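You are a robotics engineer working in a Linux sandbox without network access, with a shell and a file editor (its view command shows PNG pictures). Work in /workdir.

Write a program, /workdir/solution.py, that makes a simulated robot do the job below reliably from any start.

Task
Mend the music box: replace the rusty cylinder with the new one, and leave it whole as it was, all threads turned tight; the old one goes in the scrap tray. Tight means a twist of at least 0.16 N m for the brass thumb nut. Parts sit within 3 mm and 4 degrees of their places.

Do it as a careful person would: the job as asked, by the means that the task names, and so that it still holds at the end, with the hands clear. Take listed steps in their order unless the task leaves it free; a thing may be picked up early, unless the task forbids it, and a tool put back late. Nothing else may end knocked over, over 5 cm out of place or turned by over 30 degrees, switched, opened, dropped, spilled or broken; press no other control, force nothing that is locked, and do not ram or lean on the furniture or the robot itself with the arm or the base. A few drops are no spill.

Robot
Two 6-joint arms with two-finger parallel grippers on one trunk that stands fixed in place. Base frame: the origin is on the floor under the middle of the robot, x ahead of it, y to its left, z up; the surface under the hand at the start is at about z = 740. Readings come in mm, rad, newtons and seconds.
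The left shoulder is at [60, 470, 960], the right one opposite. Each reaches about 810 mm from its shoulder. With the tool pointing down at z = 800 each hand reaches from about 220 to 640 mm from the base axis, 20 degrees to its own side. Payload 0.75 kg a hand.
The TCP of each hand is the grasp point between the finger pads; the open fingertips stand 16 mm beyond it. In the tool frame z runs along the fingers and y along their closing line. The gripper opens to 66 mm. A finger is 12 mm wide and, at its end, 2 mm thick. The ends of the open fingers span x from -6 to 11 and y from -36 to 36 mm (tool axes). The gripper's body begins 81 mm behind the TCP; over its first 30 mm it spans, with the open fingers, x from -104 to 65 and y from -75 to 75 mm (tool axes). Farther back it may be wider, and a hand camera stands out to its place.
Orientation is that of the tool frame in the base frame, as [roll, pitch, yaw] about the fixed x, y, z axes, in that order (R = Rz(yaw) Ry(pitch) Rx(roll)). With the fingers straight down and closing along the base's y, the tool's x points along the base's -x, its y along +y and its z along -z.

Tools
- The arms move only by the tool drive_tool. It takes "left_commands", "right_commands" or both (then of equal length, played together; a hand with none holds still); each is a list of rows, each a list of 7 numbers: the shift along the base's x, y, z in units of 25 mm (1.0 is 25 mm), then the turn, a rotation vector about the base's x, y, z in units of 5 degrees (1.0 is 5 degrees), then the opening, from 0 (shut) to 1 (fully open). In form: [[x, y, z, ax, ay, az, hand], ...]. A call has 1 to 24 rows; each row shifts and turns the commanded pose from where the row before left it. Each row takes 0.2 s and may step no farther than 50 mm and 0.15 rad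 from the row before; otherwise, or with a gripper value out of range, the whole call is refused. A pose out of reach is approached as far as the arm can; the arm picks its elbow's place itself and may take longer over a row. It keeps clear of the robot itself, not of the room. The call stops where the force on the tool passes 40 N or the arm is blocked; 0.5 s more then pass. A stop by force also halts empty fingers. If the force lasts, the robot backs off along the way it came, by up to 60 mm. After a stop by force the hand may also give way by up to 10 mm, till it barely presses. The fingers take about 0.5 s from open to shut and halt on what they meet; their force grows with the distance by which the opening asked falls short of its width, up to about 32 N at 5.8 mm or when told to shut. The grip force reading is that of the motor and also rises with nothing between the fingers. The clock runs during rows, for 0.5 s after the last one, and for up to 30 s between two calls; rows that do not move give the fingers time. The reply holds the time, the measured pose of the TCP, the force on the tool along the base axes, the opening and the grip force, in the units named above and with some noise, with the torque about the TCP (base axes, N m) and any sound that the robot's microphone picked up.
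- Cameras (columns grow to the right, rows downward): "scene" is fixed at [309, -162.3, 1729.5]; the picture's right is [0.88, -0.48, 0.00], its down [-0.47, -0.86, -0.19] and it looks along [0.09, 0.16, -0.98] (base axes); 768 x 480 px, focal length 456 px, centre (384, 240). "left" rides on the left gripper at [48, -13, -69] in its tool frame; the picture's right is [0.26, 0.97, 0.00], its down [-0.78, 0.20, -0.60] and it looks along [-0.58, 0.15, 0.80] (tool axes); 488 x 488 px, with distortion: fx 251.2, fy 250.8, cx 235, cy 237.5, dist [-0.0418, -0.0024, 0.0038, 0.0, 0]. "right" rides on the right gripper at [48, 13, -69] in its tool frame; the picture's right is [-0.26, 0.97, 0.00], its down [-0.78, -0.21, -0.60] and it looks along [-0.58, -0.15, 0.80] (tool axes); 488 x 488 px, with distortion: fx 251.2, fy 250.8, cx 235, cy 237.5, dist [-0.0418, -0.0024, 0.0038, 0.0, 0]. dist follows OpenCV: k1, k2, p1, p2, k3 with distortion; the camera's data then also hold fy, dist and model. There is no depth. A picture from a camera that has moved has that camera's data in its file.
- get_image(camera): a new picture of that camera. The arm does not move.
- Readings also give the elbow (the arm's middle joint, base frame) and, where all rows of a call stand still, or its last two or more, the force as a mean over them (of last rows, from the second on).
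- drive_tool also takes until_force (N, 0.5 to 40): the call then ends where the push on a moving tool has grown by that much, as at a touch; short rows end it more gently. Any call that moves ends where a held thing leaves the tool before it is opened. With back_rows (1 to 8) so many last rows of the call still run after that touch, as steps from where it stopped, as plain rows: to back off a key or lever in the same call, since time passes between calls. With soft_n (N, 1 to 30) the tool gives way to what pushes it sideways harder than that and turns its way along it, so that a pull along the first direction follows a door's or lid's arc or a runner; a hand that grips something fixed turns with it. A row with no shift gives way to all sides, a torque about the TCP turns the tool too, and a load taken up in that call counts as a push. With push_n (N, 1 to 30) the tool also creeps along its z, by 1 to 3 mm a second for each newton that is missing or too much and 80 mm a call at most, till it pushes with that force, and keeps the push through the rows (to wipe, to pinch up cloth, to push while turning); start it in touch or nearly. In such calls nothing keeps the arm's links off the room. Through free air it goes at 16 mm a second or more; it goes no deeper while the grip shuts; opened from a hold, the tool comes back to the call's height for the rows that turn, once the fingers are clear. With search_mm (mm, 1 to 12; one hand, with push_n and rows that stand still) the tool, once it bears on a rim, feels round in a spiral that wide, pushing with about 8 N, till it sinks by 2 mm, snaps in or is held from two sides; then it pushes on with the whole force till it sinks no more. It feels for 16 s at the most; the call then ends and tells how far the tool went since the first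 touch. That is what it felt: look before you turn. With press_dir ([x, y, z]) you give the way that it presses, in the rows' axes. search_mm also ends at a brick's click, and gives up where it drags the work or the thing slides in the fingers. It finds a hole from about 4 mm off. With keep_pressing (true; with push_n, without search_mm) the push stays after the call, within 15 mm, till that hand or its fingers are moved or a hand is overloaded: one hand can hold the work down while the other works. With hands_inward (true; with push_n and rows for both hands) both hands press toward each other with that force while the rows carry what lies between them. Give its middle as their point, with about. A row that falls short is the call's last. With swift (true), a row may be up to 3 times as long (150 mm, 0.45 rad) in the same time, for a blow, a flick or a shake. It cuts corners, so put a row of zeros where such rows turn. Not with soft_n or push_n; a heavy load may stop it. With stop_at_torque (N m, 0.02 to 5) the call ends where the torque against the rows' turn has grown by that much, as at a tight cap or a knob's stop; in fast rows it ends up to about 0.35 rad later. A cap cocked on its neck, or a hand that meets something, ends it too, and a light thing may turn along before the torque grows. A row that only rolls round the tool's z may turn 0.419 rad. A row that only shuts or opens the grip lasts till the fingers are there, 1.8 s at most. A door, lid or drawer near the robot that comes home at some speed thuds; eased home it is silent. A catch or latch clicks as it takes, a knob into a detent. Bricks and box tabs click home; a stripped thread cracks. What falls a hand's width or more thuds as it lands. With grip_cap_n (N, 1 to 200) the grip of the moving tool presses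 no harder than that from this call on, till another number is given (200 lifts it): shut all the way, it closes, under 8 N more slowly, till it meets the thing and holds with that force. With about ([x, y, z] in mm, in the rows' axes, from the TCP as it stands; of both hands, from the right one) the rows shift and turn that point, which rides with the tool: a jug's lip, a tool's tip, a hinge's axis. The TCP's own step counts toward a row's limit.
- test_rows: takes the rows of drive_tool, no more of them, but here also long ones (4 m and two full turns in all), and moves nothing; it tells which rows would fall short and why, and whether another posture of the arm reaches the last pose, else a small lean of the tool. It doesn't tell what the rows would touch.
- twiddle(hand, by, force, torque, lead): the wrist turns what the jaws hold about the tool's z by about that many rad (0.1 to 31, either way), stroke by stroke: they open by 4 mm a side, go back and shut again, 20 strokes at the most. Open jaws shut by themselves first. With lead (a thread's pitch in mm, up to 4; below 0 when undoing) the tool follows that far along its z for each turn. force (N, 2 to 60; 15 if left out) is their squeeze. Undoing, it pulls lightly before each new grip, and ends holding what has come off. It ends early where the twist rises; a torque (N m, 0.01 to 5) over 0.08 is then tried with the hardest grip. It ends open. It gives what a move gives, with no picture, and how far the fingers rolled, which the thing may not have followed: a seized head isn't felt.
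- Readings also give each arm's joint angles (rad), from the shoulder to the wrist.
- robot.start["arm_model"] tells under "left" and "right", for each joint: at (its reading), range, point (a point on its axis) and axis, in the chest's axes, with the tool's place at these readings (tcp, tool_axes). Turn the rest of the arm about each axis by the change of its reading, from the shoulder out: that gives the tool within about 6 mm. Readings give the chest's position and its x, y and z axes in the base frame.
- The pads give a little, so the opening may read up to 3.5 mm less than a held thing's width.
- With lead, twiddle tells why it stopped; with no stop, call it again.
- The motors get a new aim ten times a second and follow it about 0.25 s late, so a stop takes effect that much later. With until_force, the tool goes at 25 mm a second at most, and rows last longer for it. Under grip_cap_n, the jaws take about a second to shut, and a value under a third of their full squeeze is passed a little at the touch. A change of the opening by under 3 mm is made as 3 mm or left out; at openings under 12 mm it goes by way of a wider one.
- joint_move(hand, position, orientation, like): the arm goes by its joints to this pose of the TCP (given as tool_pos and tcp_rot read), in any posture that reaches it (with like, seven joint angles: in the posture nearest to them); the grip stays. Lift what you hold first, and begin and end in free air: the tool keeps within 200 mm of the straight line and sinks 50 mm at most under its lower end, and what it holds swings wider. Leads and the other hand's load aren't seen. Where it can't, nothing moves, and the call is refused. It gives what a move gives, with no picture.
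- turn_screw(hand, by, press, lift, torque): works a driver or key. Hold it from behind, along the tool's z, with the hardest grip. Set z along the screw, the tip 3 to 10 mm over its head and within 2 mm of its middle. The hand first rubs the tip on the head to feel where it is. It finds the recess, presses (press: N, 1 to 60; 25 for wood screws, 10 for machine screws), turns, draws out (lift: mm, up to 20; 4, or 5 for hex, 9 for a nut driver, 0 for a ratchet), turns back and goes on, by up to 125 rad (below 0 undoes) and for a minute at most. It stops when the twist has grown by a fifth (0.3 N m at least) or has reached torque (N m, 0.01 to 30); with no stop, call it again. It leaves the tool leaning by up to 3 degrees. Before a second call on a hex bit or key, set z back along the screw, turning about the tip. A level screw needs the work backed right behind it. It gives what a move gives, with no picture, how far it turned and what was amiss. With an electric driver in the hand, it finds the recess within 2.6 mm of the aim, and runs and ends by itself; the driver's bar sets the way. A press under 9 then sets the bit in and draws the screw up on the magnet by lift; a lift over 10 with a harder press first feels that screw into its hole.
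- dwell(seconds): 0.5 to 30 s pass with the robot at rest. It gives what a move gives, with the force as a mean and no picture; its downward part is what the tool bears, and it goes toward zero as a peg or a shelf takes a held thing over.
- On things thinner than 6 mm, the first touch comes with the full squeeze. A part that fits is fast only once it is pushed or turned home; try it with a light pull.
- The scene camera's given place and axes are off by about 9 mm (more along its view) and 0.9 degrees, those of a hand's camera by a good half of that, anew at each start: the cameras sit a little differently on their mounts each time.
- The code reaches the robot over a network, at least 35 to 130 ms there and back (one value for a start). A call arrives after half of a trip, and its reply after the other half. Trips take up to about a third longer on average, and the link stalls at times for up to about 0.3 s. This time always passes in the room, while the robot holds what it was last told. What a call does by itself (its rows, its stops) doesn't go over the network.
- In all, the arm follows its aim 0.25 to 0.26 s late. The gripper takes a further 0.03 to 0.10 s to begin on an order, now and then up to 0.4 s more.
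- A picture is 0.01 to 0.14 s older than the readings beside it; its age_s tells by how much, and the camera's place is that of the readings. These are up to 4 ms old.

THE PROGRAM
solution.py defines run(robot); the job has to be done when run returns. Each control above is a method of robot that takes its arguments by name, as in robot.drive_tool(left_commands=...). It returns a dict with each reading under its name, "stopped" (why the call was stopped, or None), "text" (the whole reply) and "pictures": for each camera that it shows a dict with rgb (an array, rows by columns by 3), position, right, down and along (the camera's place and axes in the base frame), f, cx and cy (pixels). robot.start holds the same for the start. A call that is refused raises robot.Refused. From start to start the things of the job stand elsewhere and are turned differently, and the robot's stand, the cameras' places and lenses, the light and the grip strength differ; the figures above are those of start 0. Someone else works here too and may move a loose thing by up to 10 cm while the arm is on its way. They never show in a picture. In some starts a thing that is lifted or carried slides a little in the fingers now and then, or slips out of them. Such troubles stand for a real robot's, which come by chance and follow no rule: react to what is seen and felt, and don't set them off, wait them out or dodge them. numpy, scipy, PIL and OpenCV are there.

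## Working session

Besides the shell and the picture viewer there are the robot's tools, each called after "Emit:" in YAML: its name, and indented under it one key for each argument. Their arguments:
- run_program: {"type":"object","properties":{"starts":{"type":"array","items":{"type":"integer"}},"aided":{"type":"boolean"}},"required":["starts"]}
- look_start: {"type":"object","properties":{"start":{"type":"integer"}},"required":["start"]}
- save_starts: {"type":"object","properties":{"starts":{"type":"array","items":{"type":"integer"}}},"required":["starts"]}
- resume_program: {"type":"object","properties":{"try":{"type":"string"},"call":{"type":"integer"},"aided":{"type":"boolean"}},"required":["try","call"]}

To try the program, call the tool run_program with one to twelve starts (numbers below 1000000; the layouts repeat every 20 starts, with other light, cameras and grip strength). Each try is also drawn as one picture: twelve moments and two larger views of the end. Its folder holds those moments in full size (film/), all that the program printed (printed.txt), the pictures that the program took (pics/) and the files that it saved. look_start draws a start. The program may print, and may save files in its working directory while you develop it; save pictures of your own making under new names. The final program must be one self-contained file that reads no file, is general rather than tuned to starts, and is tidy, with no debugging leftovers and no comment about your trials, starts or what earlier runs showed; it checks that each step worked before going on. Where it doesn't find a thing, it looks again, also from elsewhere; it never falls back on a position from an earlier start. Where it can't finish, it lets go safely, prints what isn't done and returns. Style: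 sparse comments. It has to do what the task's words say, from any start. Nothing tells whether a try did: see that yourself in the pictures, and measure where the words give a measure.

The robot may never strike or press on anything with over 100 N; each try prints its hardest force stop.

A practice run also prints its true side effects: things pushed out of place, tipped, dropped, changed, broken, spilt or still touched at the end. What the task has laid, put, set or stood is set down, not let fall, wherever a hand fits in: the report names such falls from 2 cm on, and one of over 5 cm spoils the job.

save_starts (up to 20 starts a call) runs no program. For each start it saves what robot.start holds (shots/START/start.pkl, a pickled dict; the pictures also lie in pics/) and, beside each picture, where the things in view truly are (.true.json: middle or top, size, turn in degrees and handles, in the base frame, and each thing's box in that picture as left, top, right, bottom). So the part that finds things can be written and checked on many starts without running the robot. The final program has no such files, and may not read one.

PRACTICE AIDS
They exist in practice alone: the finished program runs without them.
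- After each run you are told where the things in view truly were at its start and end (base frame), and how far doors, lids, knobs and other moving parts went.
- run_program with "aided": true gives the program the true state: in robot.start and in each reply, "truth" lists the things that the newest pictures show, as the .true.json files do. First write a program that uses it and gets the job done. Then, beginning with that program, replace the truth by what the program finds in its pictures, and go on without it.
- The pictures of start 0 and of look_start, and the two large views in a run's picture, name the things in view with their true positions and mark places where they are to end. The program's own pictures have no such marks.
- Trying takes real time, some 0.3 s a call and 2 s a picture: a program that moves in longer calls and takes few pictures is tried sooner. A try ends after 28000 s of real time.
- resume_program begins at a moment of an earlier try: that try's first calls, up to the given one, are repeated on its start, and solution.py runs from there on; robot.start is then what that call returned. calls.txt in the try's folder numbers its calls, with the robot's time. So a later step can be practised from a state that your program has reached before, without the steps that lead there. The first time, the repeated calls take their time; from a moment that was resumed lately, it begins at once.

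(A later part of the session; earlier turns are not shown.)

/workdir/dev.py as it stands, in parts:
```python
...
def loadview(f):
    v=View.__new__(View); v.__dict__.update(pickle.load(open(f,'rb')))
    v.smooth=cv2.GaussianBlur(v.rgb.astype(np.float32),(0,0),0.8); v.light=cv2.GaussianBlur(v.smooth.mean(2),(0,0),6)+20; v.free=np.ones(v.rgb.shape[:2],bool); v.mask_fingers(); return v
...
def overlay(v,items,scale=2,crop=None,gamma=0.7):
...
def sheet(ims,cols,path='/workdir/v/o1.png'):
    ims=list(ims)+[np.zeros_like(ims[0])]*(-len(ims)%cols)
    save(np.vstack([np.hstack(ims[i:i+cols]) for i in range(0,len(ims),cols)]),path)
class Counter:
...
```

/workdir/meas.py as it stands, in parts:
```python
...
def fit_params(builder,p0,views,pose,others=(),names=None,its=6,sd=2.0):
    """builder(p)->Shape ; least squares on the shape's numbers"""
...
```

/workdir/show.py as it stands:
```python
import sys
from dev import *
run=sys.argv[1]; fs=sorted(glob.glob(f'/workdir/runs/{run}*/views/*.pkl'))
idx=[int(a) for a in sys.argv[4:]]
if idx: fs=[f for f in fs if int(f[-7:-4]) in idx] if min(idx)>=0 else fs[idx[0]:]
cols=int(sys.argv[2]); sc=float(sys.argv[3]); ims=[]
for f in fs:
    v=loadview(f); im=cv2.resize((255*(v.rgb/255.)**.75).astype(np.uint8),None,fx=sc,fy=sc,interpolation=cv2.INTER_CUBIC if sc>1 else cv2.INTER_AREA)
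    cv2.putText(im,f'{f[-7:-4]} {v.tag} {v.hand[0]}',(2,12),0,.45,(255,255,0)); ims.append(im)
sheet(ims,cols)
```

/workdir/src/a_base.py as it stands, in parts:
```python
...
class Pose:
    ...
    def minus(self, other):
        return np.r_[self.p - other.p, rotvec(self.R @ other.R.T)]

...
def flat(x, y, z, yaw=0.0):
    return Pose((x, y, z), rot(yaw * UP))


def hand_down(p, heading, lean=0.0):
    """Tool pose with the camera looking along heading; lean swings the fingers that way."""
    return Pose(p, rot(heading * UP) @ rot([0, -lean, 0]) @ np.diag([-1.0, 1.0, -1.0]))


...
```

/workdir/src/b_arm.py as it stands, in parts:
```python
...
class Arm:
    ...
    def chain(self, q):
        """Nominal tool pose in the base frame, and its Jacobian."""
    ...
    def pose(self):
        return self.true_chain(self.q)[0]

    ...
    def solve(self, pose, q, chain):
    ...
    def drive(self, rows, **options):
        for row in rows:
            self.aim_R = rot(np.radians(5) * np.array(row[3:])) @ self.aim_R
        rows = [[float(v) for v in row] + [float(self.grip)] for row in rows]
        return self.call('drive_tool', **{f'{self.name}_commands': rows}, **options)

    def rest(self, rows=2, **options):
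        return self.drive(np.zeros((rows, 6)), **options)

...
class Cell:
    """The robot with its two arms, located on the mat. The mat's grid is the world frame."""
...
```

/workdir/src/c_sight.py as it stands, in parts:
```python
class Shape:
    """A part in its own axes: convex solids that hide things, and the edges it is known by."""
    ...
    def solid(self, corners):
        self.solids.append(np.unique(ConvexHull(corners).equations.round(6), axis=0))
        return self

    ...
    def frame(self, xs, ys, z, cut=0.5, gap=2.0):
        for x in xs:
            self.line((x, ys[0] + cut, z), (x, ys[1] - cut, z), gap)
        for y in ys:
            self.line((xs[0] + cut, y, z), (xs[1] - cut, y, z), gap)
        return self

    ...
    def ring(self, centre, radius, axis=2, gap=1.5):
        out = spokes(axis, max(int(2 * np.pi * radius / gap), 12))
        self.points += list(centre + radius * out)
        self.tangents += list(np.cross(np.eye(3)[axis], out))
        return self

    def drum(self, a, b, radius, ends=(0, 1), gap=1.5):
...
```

View /workdir/v/o1.png

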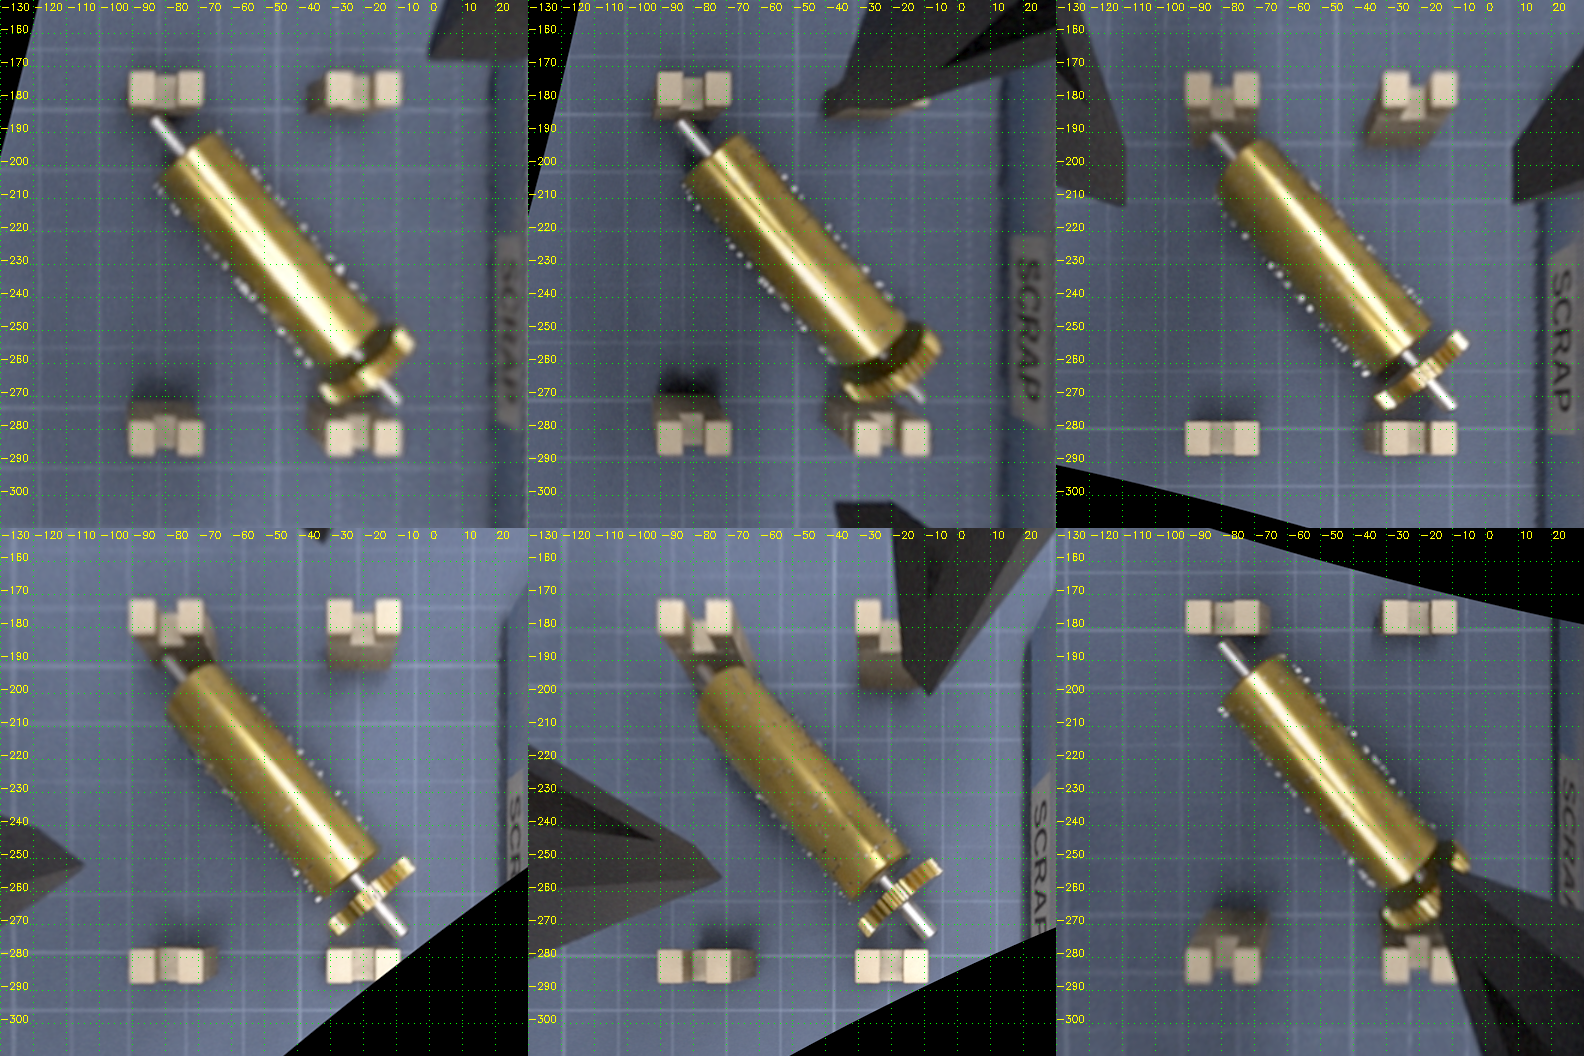

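```bash
cd /workdir
cat > t1.py <<'E'
from meas import *
V={i:loadview('runs/010_start5/views/%03d.pkl'%i) for i in range(55,79)}
vs=[V[i] for i in (68,69,70,71,72,73,74,76,77)]
P=Pose((-42,-230,760),rot(131/57.3*UP)@rot([0,.04,0]))
f=Fit(vs,CYLINDER,P,(4,4,2,0,.04,.05),axes=P.R); P=f.pose; print(P.p,P.yaw*57.3,np.degrees(np.arcsin(P.R[2,0])),f.share)
def cyl(p):
    return Shape().drum((p[0],0,0),(p[1],0,0),p[2]).drum((p[3],0,0),(p[4],0,0),p[5]).drum((p[7],0,0),(p[8],0,0),p[6],gap=.7)
for it in range(2):
    p=fit_params(cyl,[-33,44,12.5,-45,-40,15.5,3,-59,59],vs,P,names='x0 x1 r g0 g1 gr ar a0 a1')
    f=Fit(vs,cyl(p),P,(0,1,1,0,.02,.02),axes=P.R); P=f.pose; print(P.p,P.yaw*57.3,np.degrees(np.arcsin(P.R[2,0])),f.share)
ims=[overlay(V[i],[(cyl(p),P)],3,(P.p,200)) for i in (69,72,74)]
def tray(p):
    s=Shape().frame((-p[0],p[0]),(-p[1],p[1]),p[2],cut=14,gap=3)
    for xs,ys in (((-95,95),(-55,-53)),((-95,95),(53,55)),((-95,-93),(-55,55)),((93,95),(-55,55))): s.solid(list(itertools.product(xs,ys,(0,24))))
    return s
vs=[V[i] for i in (68,69,70,75,76,77)]
f=Fit(vs,tray([95,55,26]),flat(87,-251,746,-np.pi/2),(4,4,0,0,0,.04)); T=f.pose; print(T.p,f.share)
p=fit_params(tray,[95,55,26],vs,T,names='x y z')
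ims+=[overlay(V[i],[(tray(p),T)],1.6,(T.p,200)) for i in (68,75,76)]
C=Fit([V[i] for i in range(64,68)],CASE,flat(37.2,54.1,746,-1.4903),(2,2,0,0,0,.02)).pose
def stud(p):
    s=Shape()
    for k in (-1,1):
        s.drum((k*p[0],p[1],72),(k*p[0],p[1],p[2]-.5),p[3],(0,),.7).ring(np.array([k*p[0],p[1],p[2]]),p[4],gap=.5)
    return s
p=fit_params(stud,[82,12,85,2.8,2.3],[V[i] for i in range(64,68)]+[loadview('runs/009_start5/views/%03d.pkl'%i) for i in (50,51,52,53)],C,[(CASE,C)],names='x y top r rt')
ims+=[overlay(V[i],[(stud(p),C),(CASE,C)],10,(C((x,12,80)),200)) for i,x in ((65,82),(65,-82),(66,82))]
Bp=flat(128.7,252,746,-np.pi/2); vs=[V[64],V[67],loadview('runs/009_start5/views/048.pkl')]
f=Fit(vs,BRIDGE,Bp,(6,6,0,0,0,.06)); print(f.pose.p,f.share)
def holes(p): return Shape().ring(np.array([p[0],0,5]),p[1],gap=.5).ring(np.array([-p[0],0,5]),p[1],gap=.5)
p=fit_params(holes,[82,3.5],vs,f.pose,names='x r')
ims+=[overlay(v,[(holes(p),f.pose),(BRIDGE,f.pose)],10,(f.pose((82,0,5)),200)) for v in vs]
sheet(ims,3)
E
python3 t1.py
```

```text
[ -44.94 -229.4   759.72] 130.4852231283828 -2.1557370405286624 0.4291509725758029
share 0.46949814244317495
x0=-33.50(0.05) x1=43.50(0.06) r=12.68(0.03) g0=-45.09(0.04) g1=-39.77(0.05) gr=15.20(0.05) ar=0.00(0.03) a0=-58.22(0.08) a1=58.93(0.11)
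[ -45.02 -229.45  760.23] 130.74493040698277 -1.7300027046441027 0.47839890286487174
share 0.47959421246929124
x0=-33.49(0.05) x1=43.47(0.05) r=12.43(0.03) g0=-45.05(0.04) g1=-39.68(0.04) gr=15.13(0.05) ar=0.00(0.03) a0=-58.24(0.08) a1=58.90(0.10)
[ -44.98 -229.4   760.47] 130.8382068375733 -1.519602613264156 0.4807516849133521
[  85.11 -251.23  746.  ] 0.5212093940904611
share 0.6319008452904316
x=93.88(0.12) y=53.95(0.05) z=23.94(0.09)Traceback (most recent call last):
  File "/workdir/t1.py", line 19, in <module>
    ims+=[overlay(V[i],[(tray(p),T)],1.6,(T.p,200)) for i in (68,75,76)]
          ~~~~~~~^^^^^^^^^^^^^^^^^^^^^^^^^^^^^^^^^^
  File "/workdir/dev.py", line 37, in overlay
    im=cv2.copyMakeBorder(im,h,h,h,h,0); c=np.clip(c,0,488*scale); im=im[c[1]:c[1]+2*h,c[0]:c[0]+2*h]
                                                                      ~~^^^^^^^^^^^^^^^^^^^^^^^^^^^^^
TypeError: slice indices must be integers or None or have an __index__ method
```

View /workdir/v/o1.png

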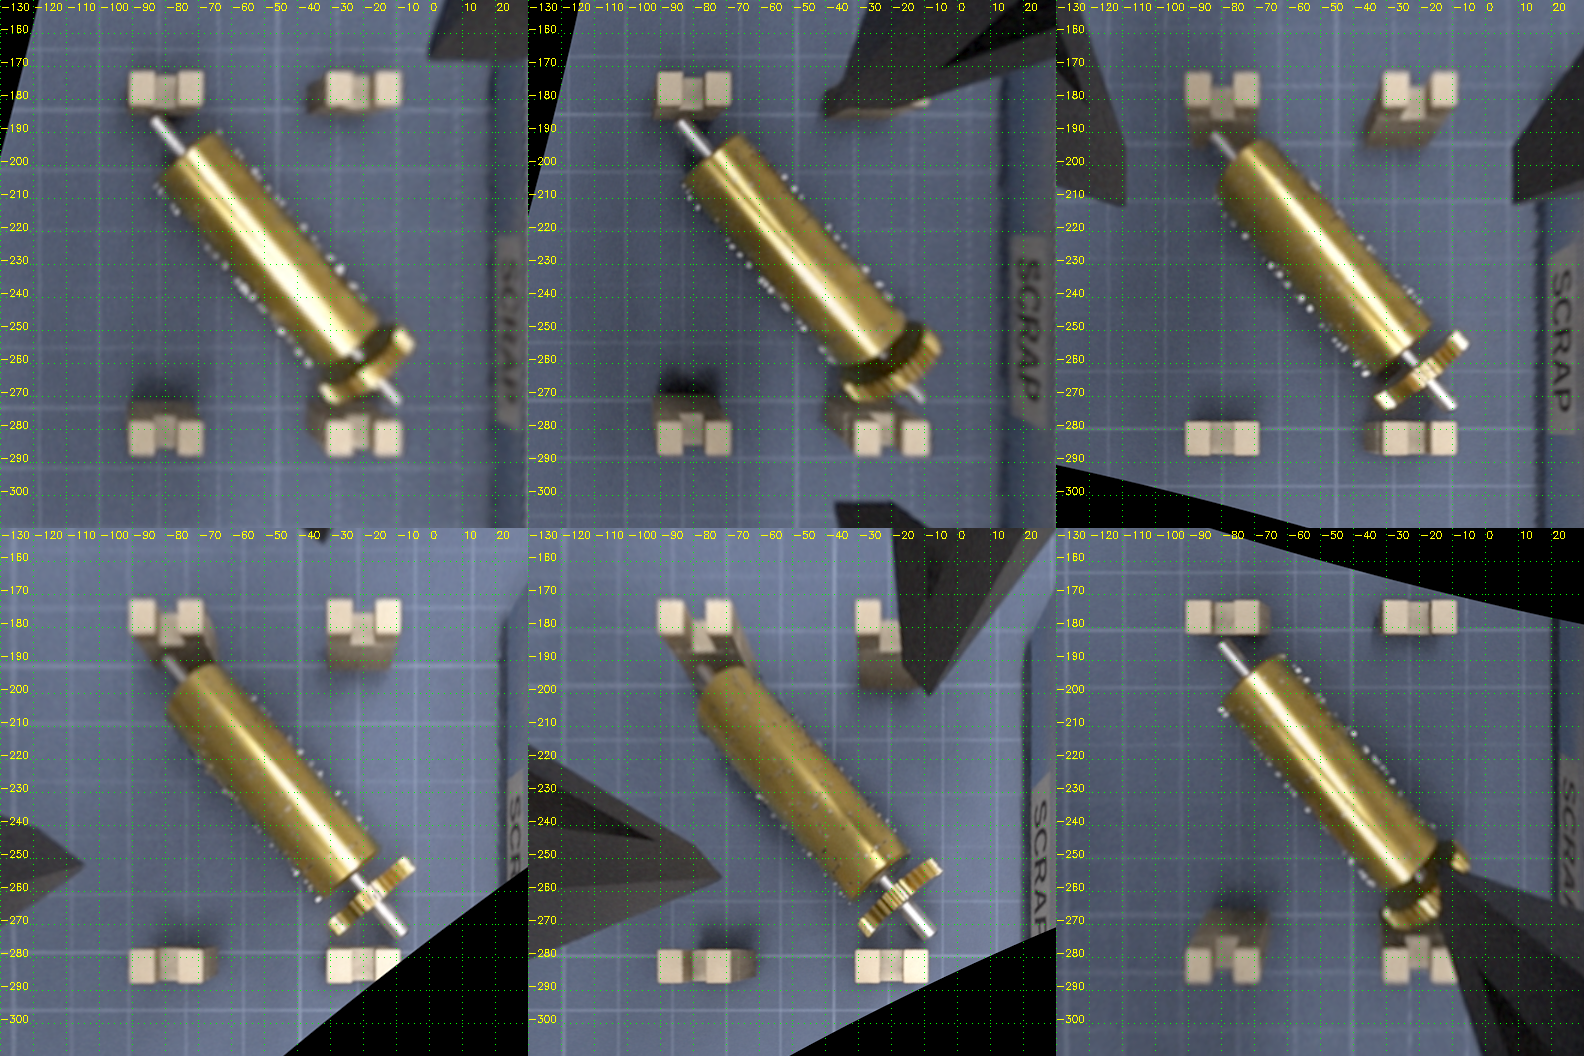

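```bash
cd /workdir; sed -i 's/c=np.clip(c,0,488\*scale)/c=np.clip(c,0,int(488*scale))/' dev.py; sed -i 's/p\[6\],gap=.7)/3,gap=.7)/' t1.py; python3 t1.py && echo ok
```

```text
[ -44.94 -229.4   759.72] 130.4852231283828 -2.1557370405286624 0.4291509725758029
share 0.4048563187795951
x0=-33.52(0.05) x1=43.51(0.06) r=12.68(0.03) g0=-45.09(0.04) g1=-39.77(0.05) gr=15.20(0.05) ar=3.00(2.00) a0=-58.01(0.06) a1=58.36(0.09)
[ -44.74 -229.21  760.17] 131.18273285387545 -1.8855931664702938 0.43193077377470207
share 0.4460540058085528
x0=-33.64(0.05) x1=43.51(0.06) r=12.37(0.03) g0=-45.11(0.04) g1=-39.70(0.04) gr=15.35(0.05) ar=3.00(2.00) a0=-58.03(0.06) a1=58.26(0.09)
[ -44.7  -229.16  760.49] 131.31504415376196 -1.7218868386124042 0.45375209785611426
[  85.11 -251.23  746.  ] 0.5212093940904611
share 0.6319008452904316
x=93.88(0.12) y=53.95(0.05) z=23.94(0.09)
share 0.5829073284512989
x=82.05(0.03) y=12.08(0.03) top=84.97(0.09) r=2.93(0.02) rt=1.88(0.04)
[130.94 252.83 746.  ] 0.6074426811218807
share 0.7951938414631177
x=82.04(0.09) r=3.53(0.07)
ok
```

View /workdir/v/o1.png

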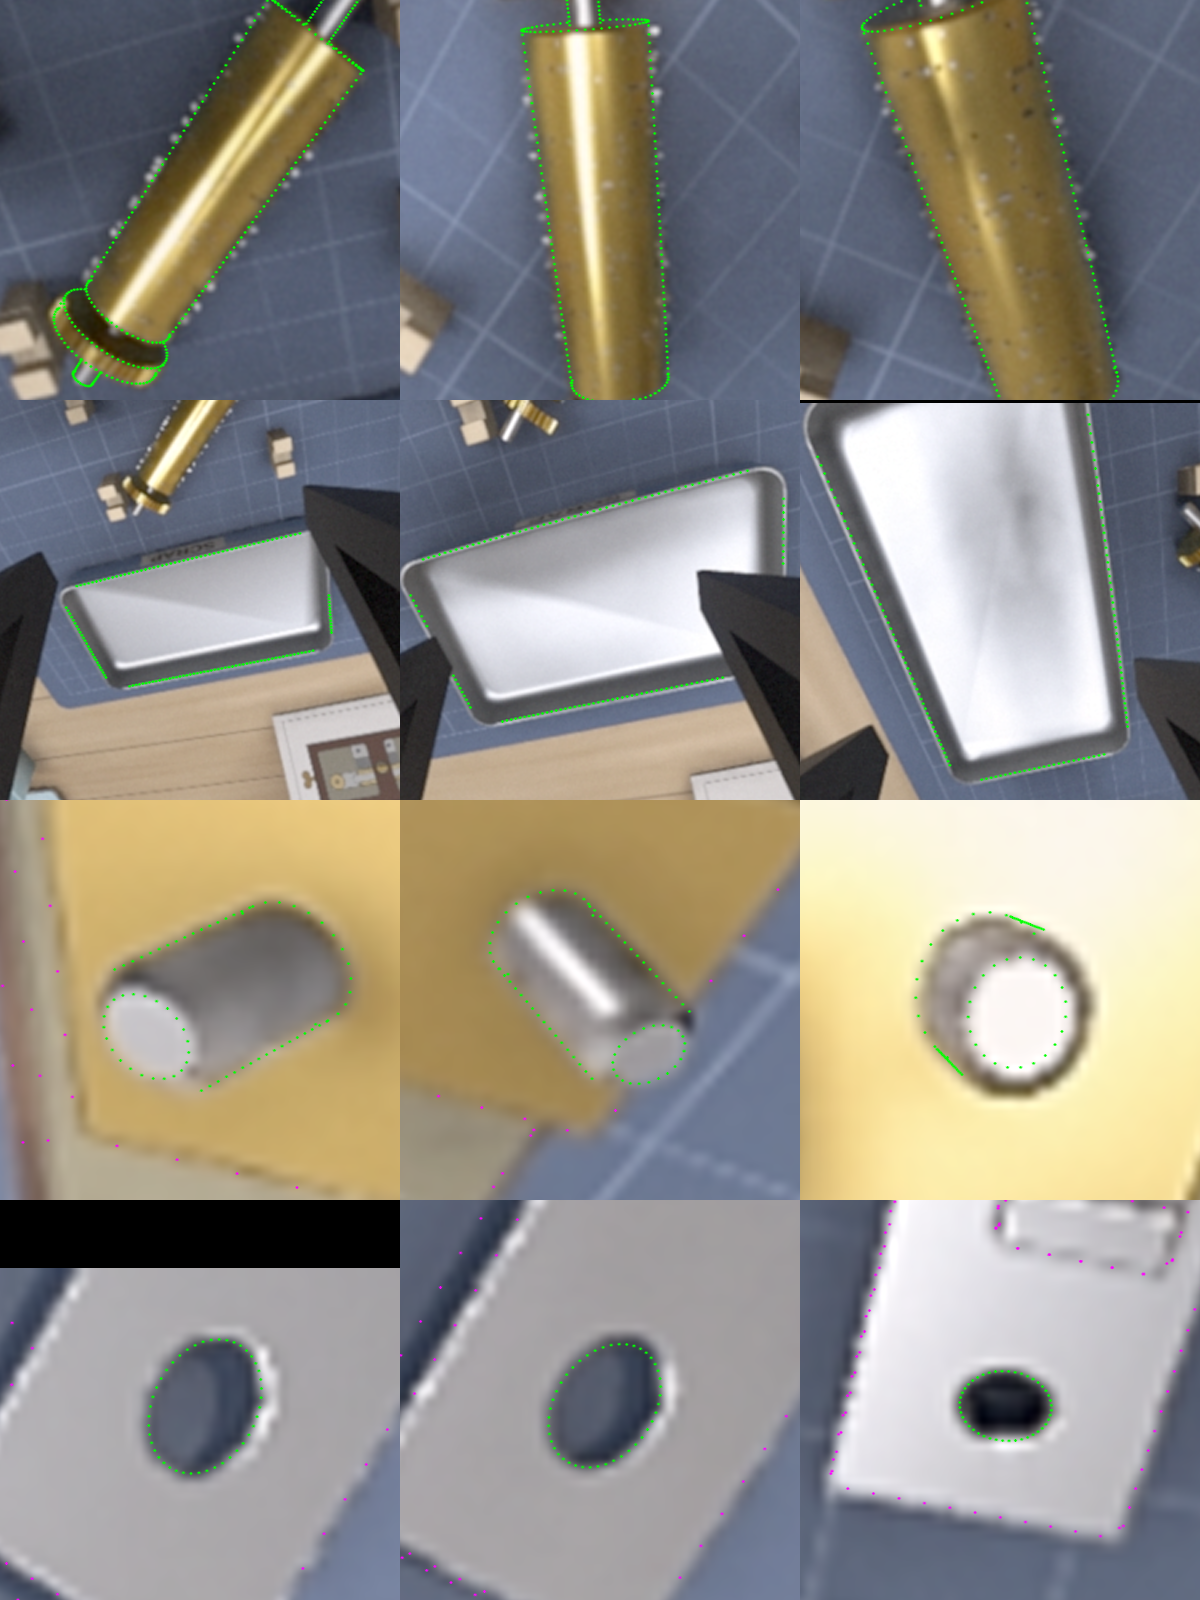

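```bash
cd /workdir; cat > solution.py <<'E'
import sys; sys.path.insert(0,'/workdir')
from dev import *
def run(robot):
    cell=Cell(Counter(robot)); a=cell.left
    log=[]
    cmd=Pose(a.read_pose.p,np.diag([-1.,1,-1]))
    def go(P,n=1,tag=''):
        nonlocal cmd
        d=P.minus(cmd); n=max(n,int(np.ceil(max(np.linalg.norm(d[:3])/25,np.linalg.norm(d[3:])/.1))))
        a.drive([d/n/np.r_[[25.]*3,[np.radians(5)]*3]]*n); cmd=P
        rec(tag)
    def rec(tag):
        r=cell.reading
        log.append(dict(tag=tag,t=r['t'],c=a.solve(cmd,a.q,a.chain),q=a.q.copy(),F=np.r_[r.get('left_mean force',r['left_force']),r['left_torque']],J=a.chain(a.q)[1]))
    go(hand_down((400,150,930),0)); a.rest(3); rec('rest')
    c0=log[-1]['c']
    for j,amp in ((1,.002),(2,.002),(0,.0007),(4,.001),(3,.001),(5,.001)):
        c=c0.copy()
        for s in [1]*12+[-1]*22+[1]*16:
            c[j]+=s*amp; go(a.chain(c)[0],1,f'j{j}')
        for k in range(3): a.rest(8); rec(f'j{j}')
        c0=c
    pickle.dump(log,open('log.pkl','wb'))
E
```

```text
(no output)
```

Emit:
run_program:
  starts: [0,3]
  aided: true

```text
start 0: the program ran to its end; ended at 268 s after 320 calls; force stops 0; side effects: none; picture: runs/011_start0/film.png
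truly, at the start (base frame, mm): walnut music box case middle [416.0, 78.0, 788.0], turned -99.0 degrees; new cylinder middle [311.0, -214.0, 767.0], turned -90.0 degrees; steel bridge middle [429.0, 86.0, 830.0], turned -99.0 degrees; glazed cover middle [417.0, 88.0, 832.0], turned -99.0 degrees; brass thumb nut middle [442.0, 167.0, 836.0], turned -99.0 degrees; brass thumb nut middle [416.0, 5.0, 836.0], turned -99.0 degrees; rusty cylinder middle [429.0, 86.0, 815.0], turned -99.0 degrees; scrap tray top [476.0, -235.0, 750.0], turned -90.0 degrees; blue craft board middle [389.0, 26.0, 755.0], turned -90.0 degrees; scrap tray middle [476.0, -235.0, 759.0], turned -90.0 degrees
truly, at the end (base frame, mm): walnut music box case middle [416.0, 78.0, 788.0], turned -99.0 degrees; new cylinder middle [311.0, -214.0, 767.0], turned -90.0 degrees; steel bridge middle [429.0, 86.0, 830.0], turned -99.0 degrees; glazed cover middle [417.0, 88.0, 832.0], turned -99.0 degrees; brass thumb nut middle [442.0, 167.0, 836.0], turned -99.0 degrees; brass thumb nut middle [416.0, 5.0, 836.0], turned -99.0 degrees; rusty cylinder middle [429.0, 86.0, 815.0], turned -99.0 degrees; scrap tray top [476.0, -235.0, 750.0], turned -90.0 degrees; blue craft board middle [389.0, 26.0, 755.0], turned -90.0 degrees; scrap tray middle [476.0, -235.0, 759.0], turned -90.0 degrees; music box leaflet middle [746.0, 138.0, 873.0], turned -74.0 degrees

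start 3: the program ran to its end; ended at 284 s after 320 calls; force stops 0; side effects: none; picture: runs/011_start3/film.png
truly, at the start (base frame, mm): walnut music box case middle [434.0, 101.0, 788.0], turned -52.0 degrees; new cylinder middle [332.0, -156.0, 767.0], turned -89.0 degrees; steel bridge middle [437.0, 117.0, 830.0], turned -52.0 degrees; glazed cover middle [428.0, 109.0, 832.0], turned -52.0 degrees; brass thumb nut middle [386.0, 181.0, 836.0], turned -52.0 degrees; brass thumb nut middle [488.0, 52.0, 836.0], turned -52.0 degrees; rusty cylinder middle [437.0, 117.0, 815.0], turned -52.0 degrees; scrap tray top [498.0, -174.0, 750.0], turned -89.0 degrees; blue craft board middle [407.0, 85.0, 755.0], turned -89.0 degrees; scrap tray middle [498.0, -174.0, 759.0], turned -89.0 degrees
truly, at the end (base frame, mm): walnut music box case middle [434.0, 101.0, 788.0], turned -52.0 degrees; new cylinder middle [332.0, -156.0, 767.0], turned -89.0 degrees; steel bridge middle [437.0, 117.0, 830.0], turned -52.0 degrees; glazed cover middle [428.0, 109.0, 832.0], turned -52.0 degrees; brass thumb nut middle [386.0, 181.0, 836.0], turned -52.0 degrees; brass thumb nut middle [488.0, 52.0, 836.0], turned -52.0 degrees; rusty cylinder middle [437.0, 117.0, 815.0], turned -52.0 degrees; scrap tray top [498.0, -174.0, 750.0], turned -89.0 degrees; blue craft board middle [407.0, 85.0, 755.0], turned -89.0 degrees; music box leaflet middle [734.0, 65.0, 873.0], turned -87.0 degrees; scrap tray middle [498.0, -174.0, 759.0], turned -89.0 degrees
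```

```bash
cd /workdir; ls; wc -l src/*.py dev.py meas.py show.py solution.py
```

```text
__pycache__
an1.py
an2.py
an3.py
an4.py
cal.pkl
cal2.pkl
dev.py
geo.py
grid.py
kin.py
meas.py
mont.py
pics
runs
shots
show.py
solution.py
src
start0
t1.py
t_mask.py
v
  251 src/a_base.py
  354 src/b_arm.py
  164 src/c_sight.py
   40 src/d_parts.py
   57 dev.py
   53 meas.py
   10 show.py
   23 solution.py
  952 total
```

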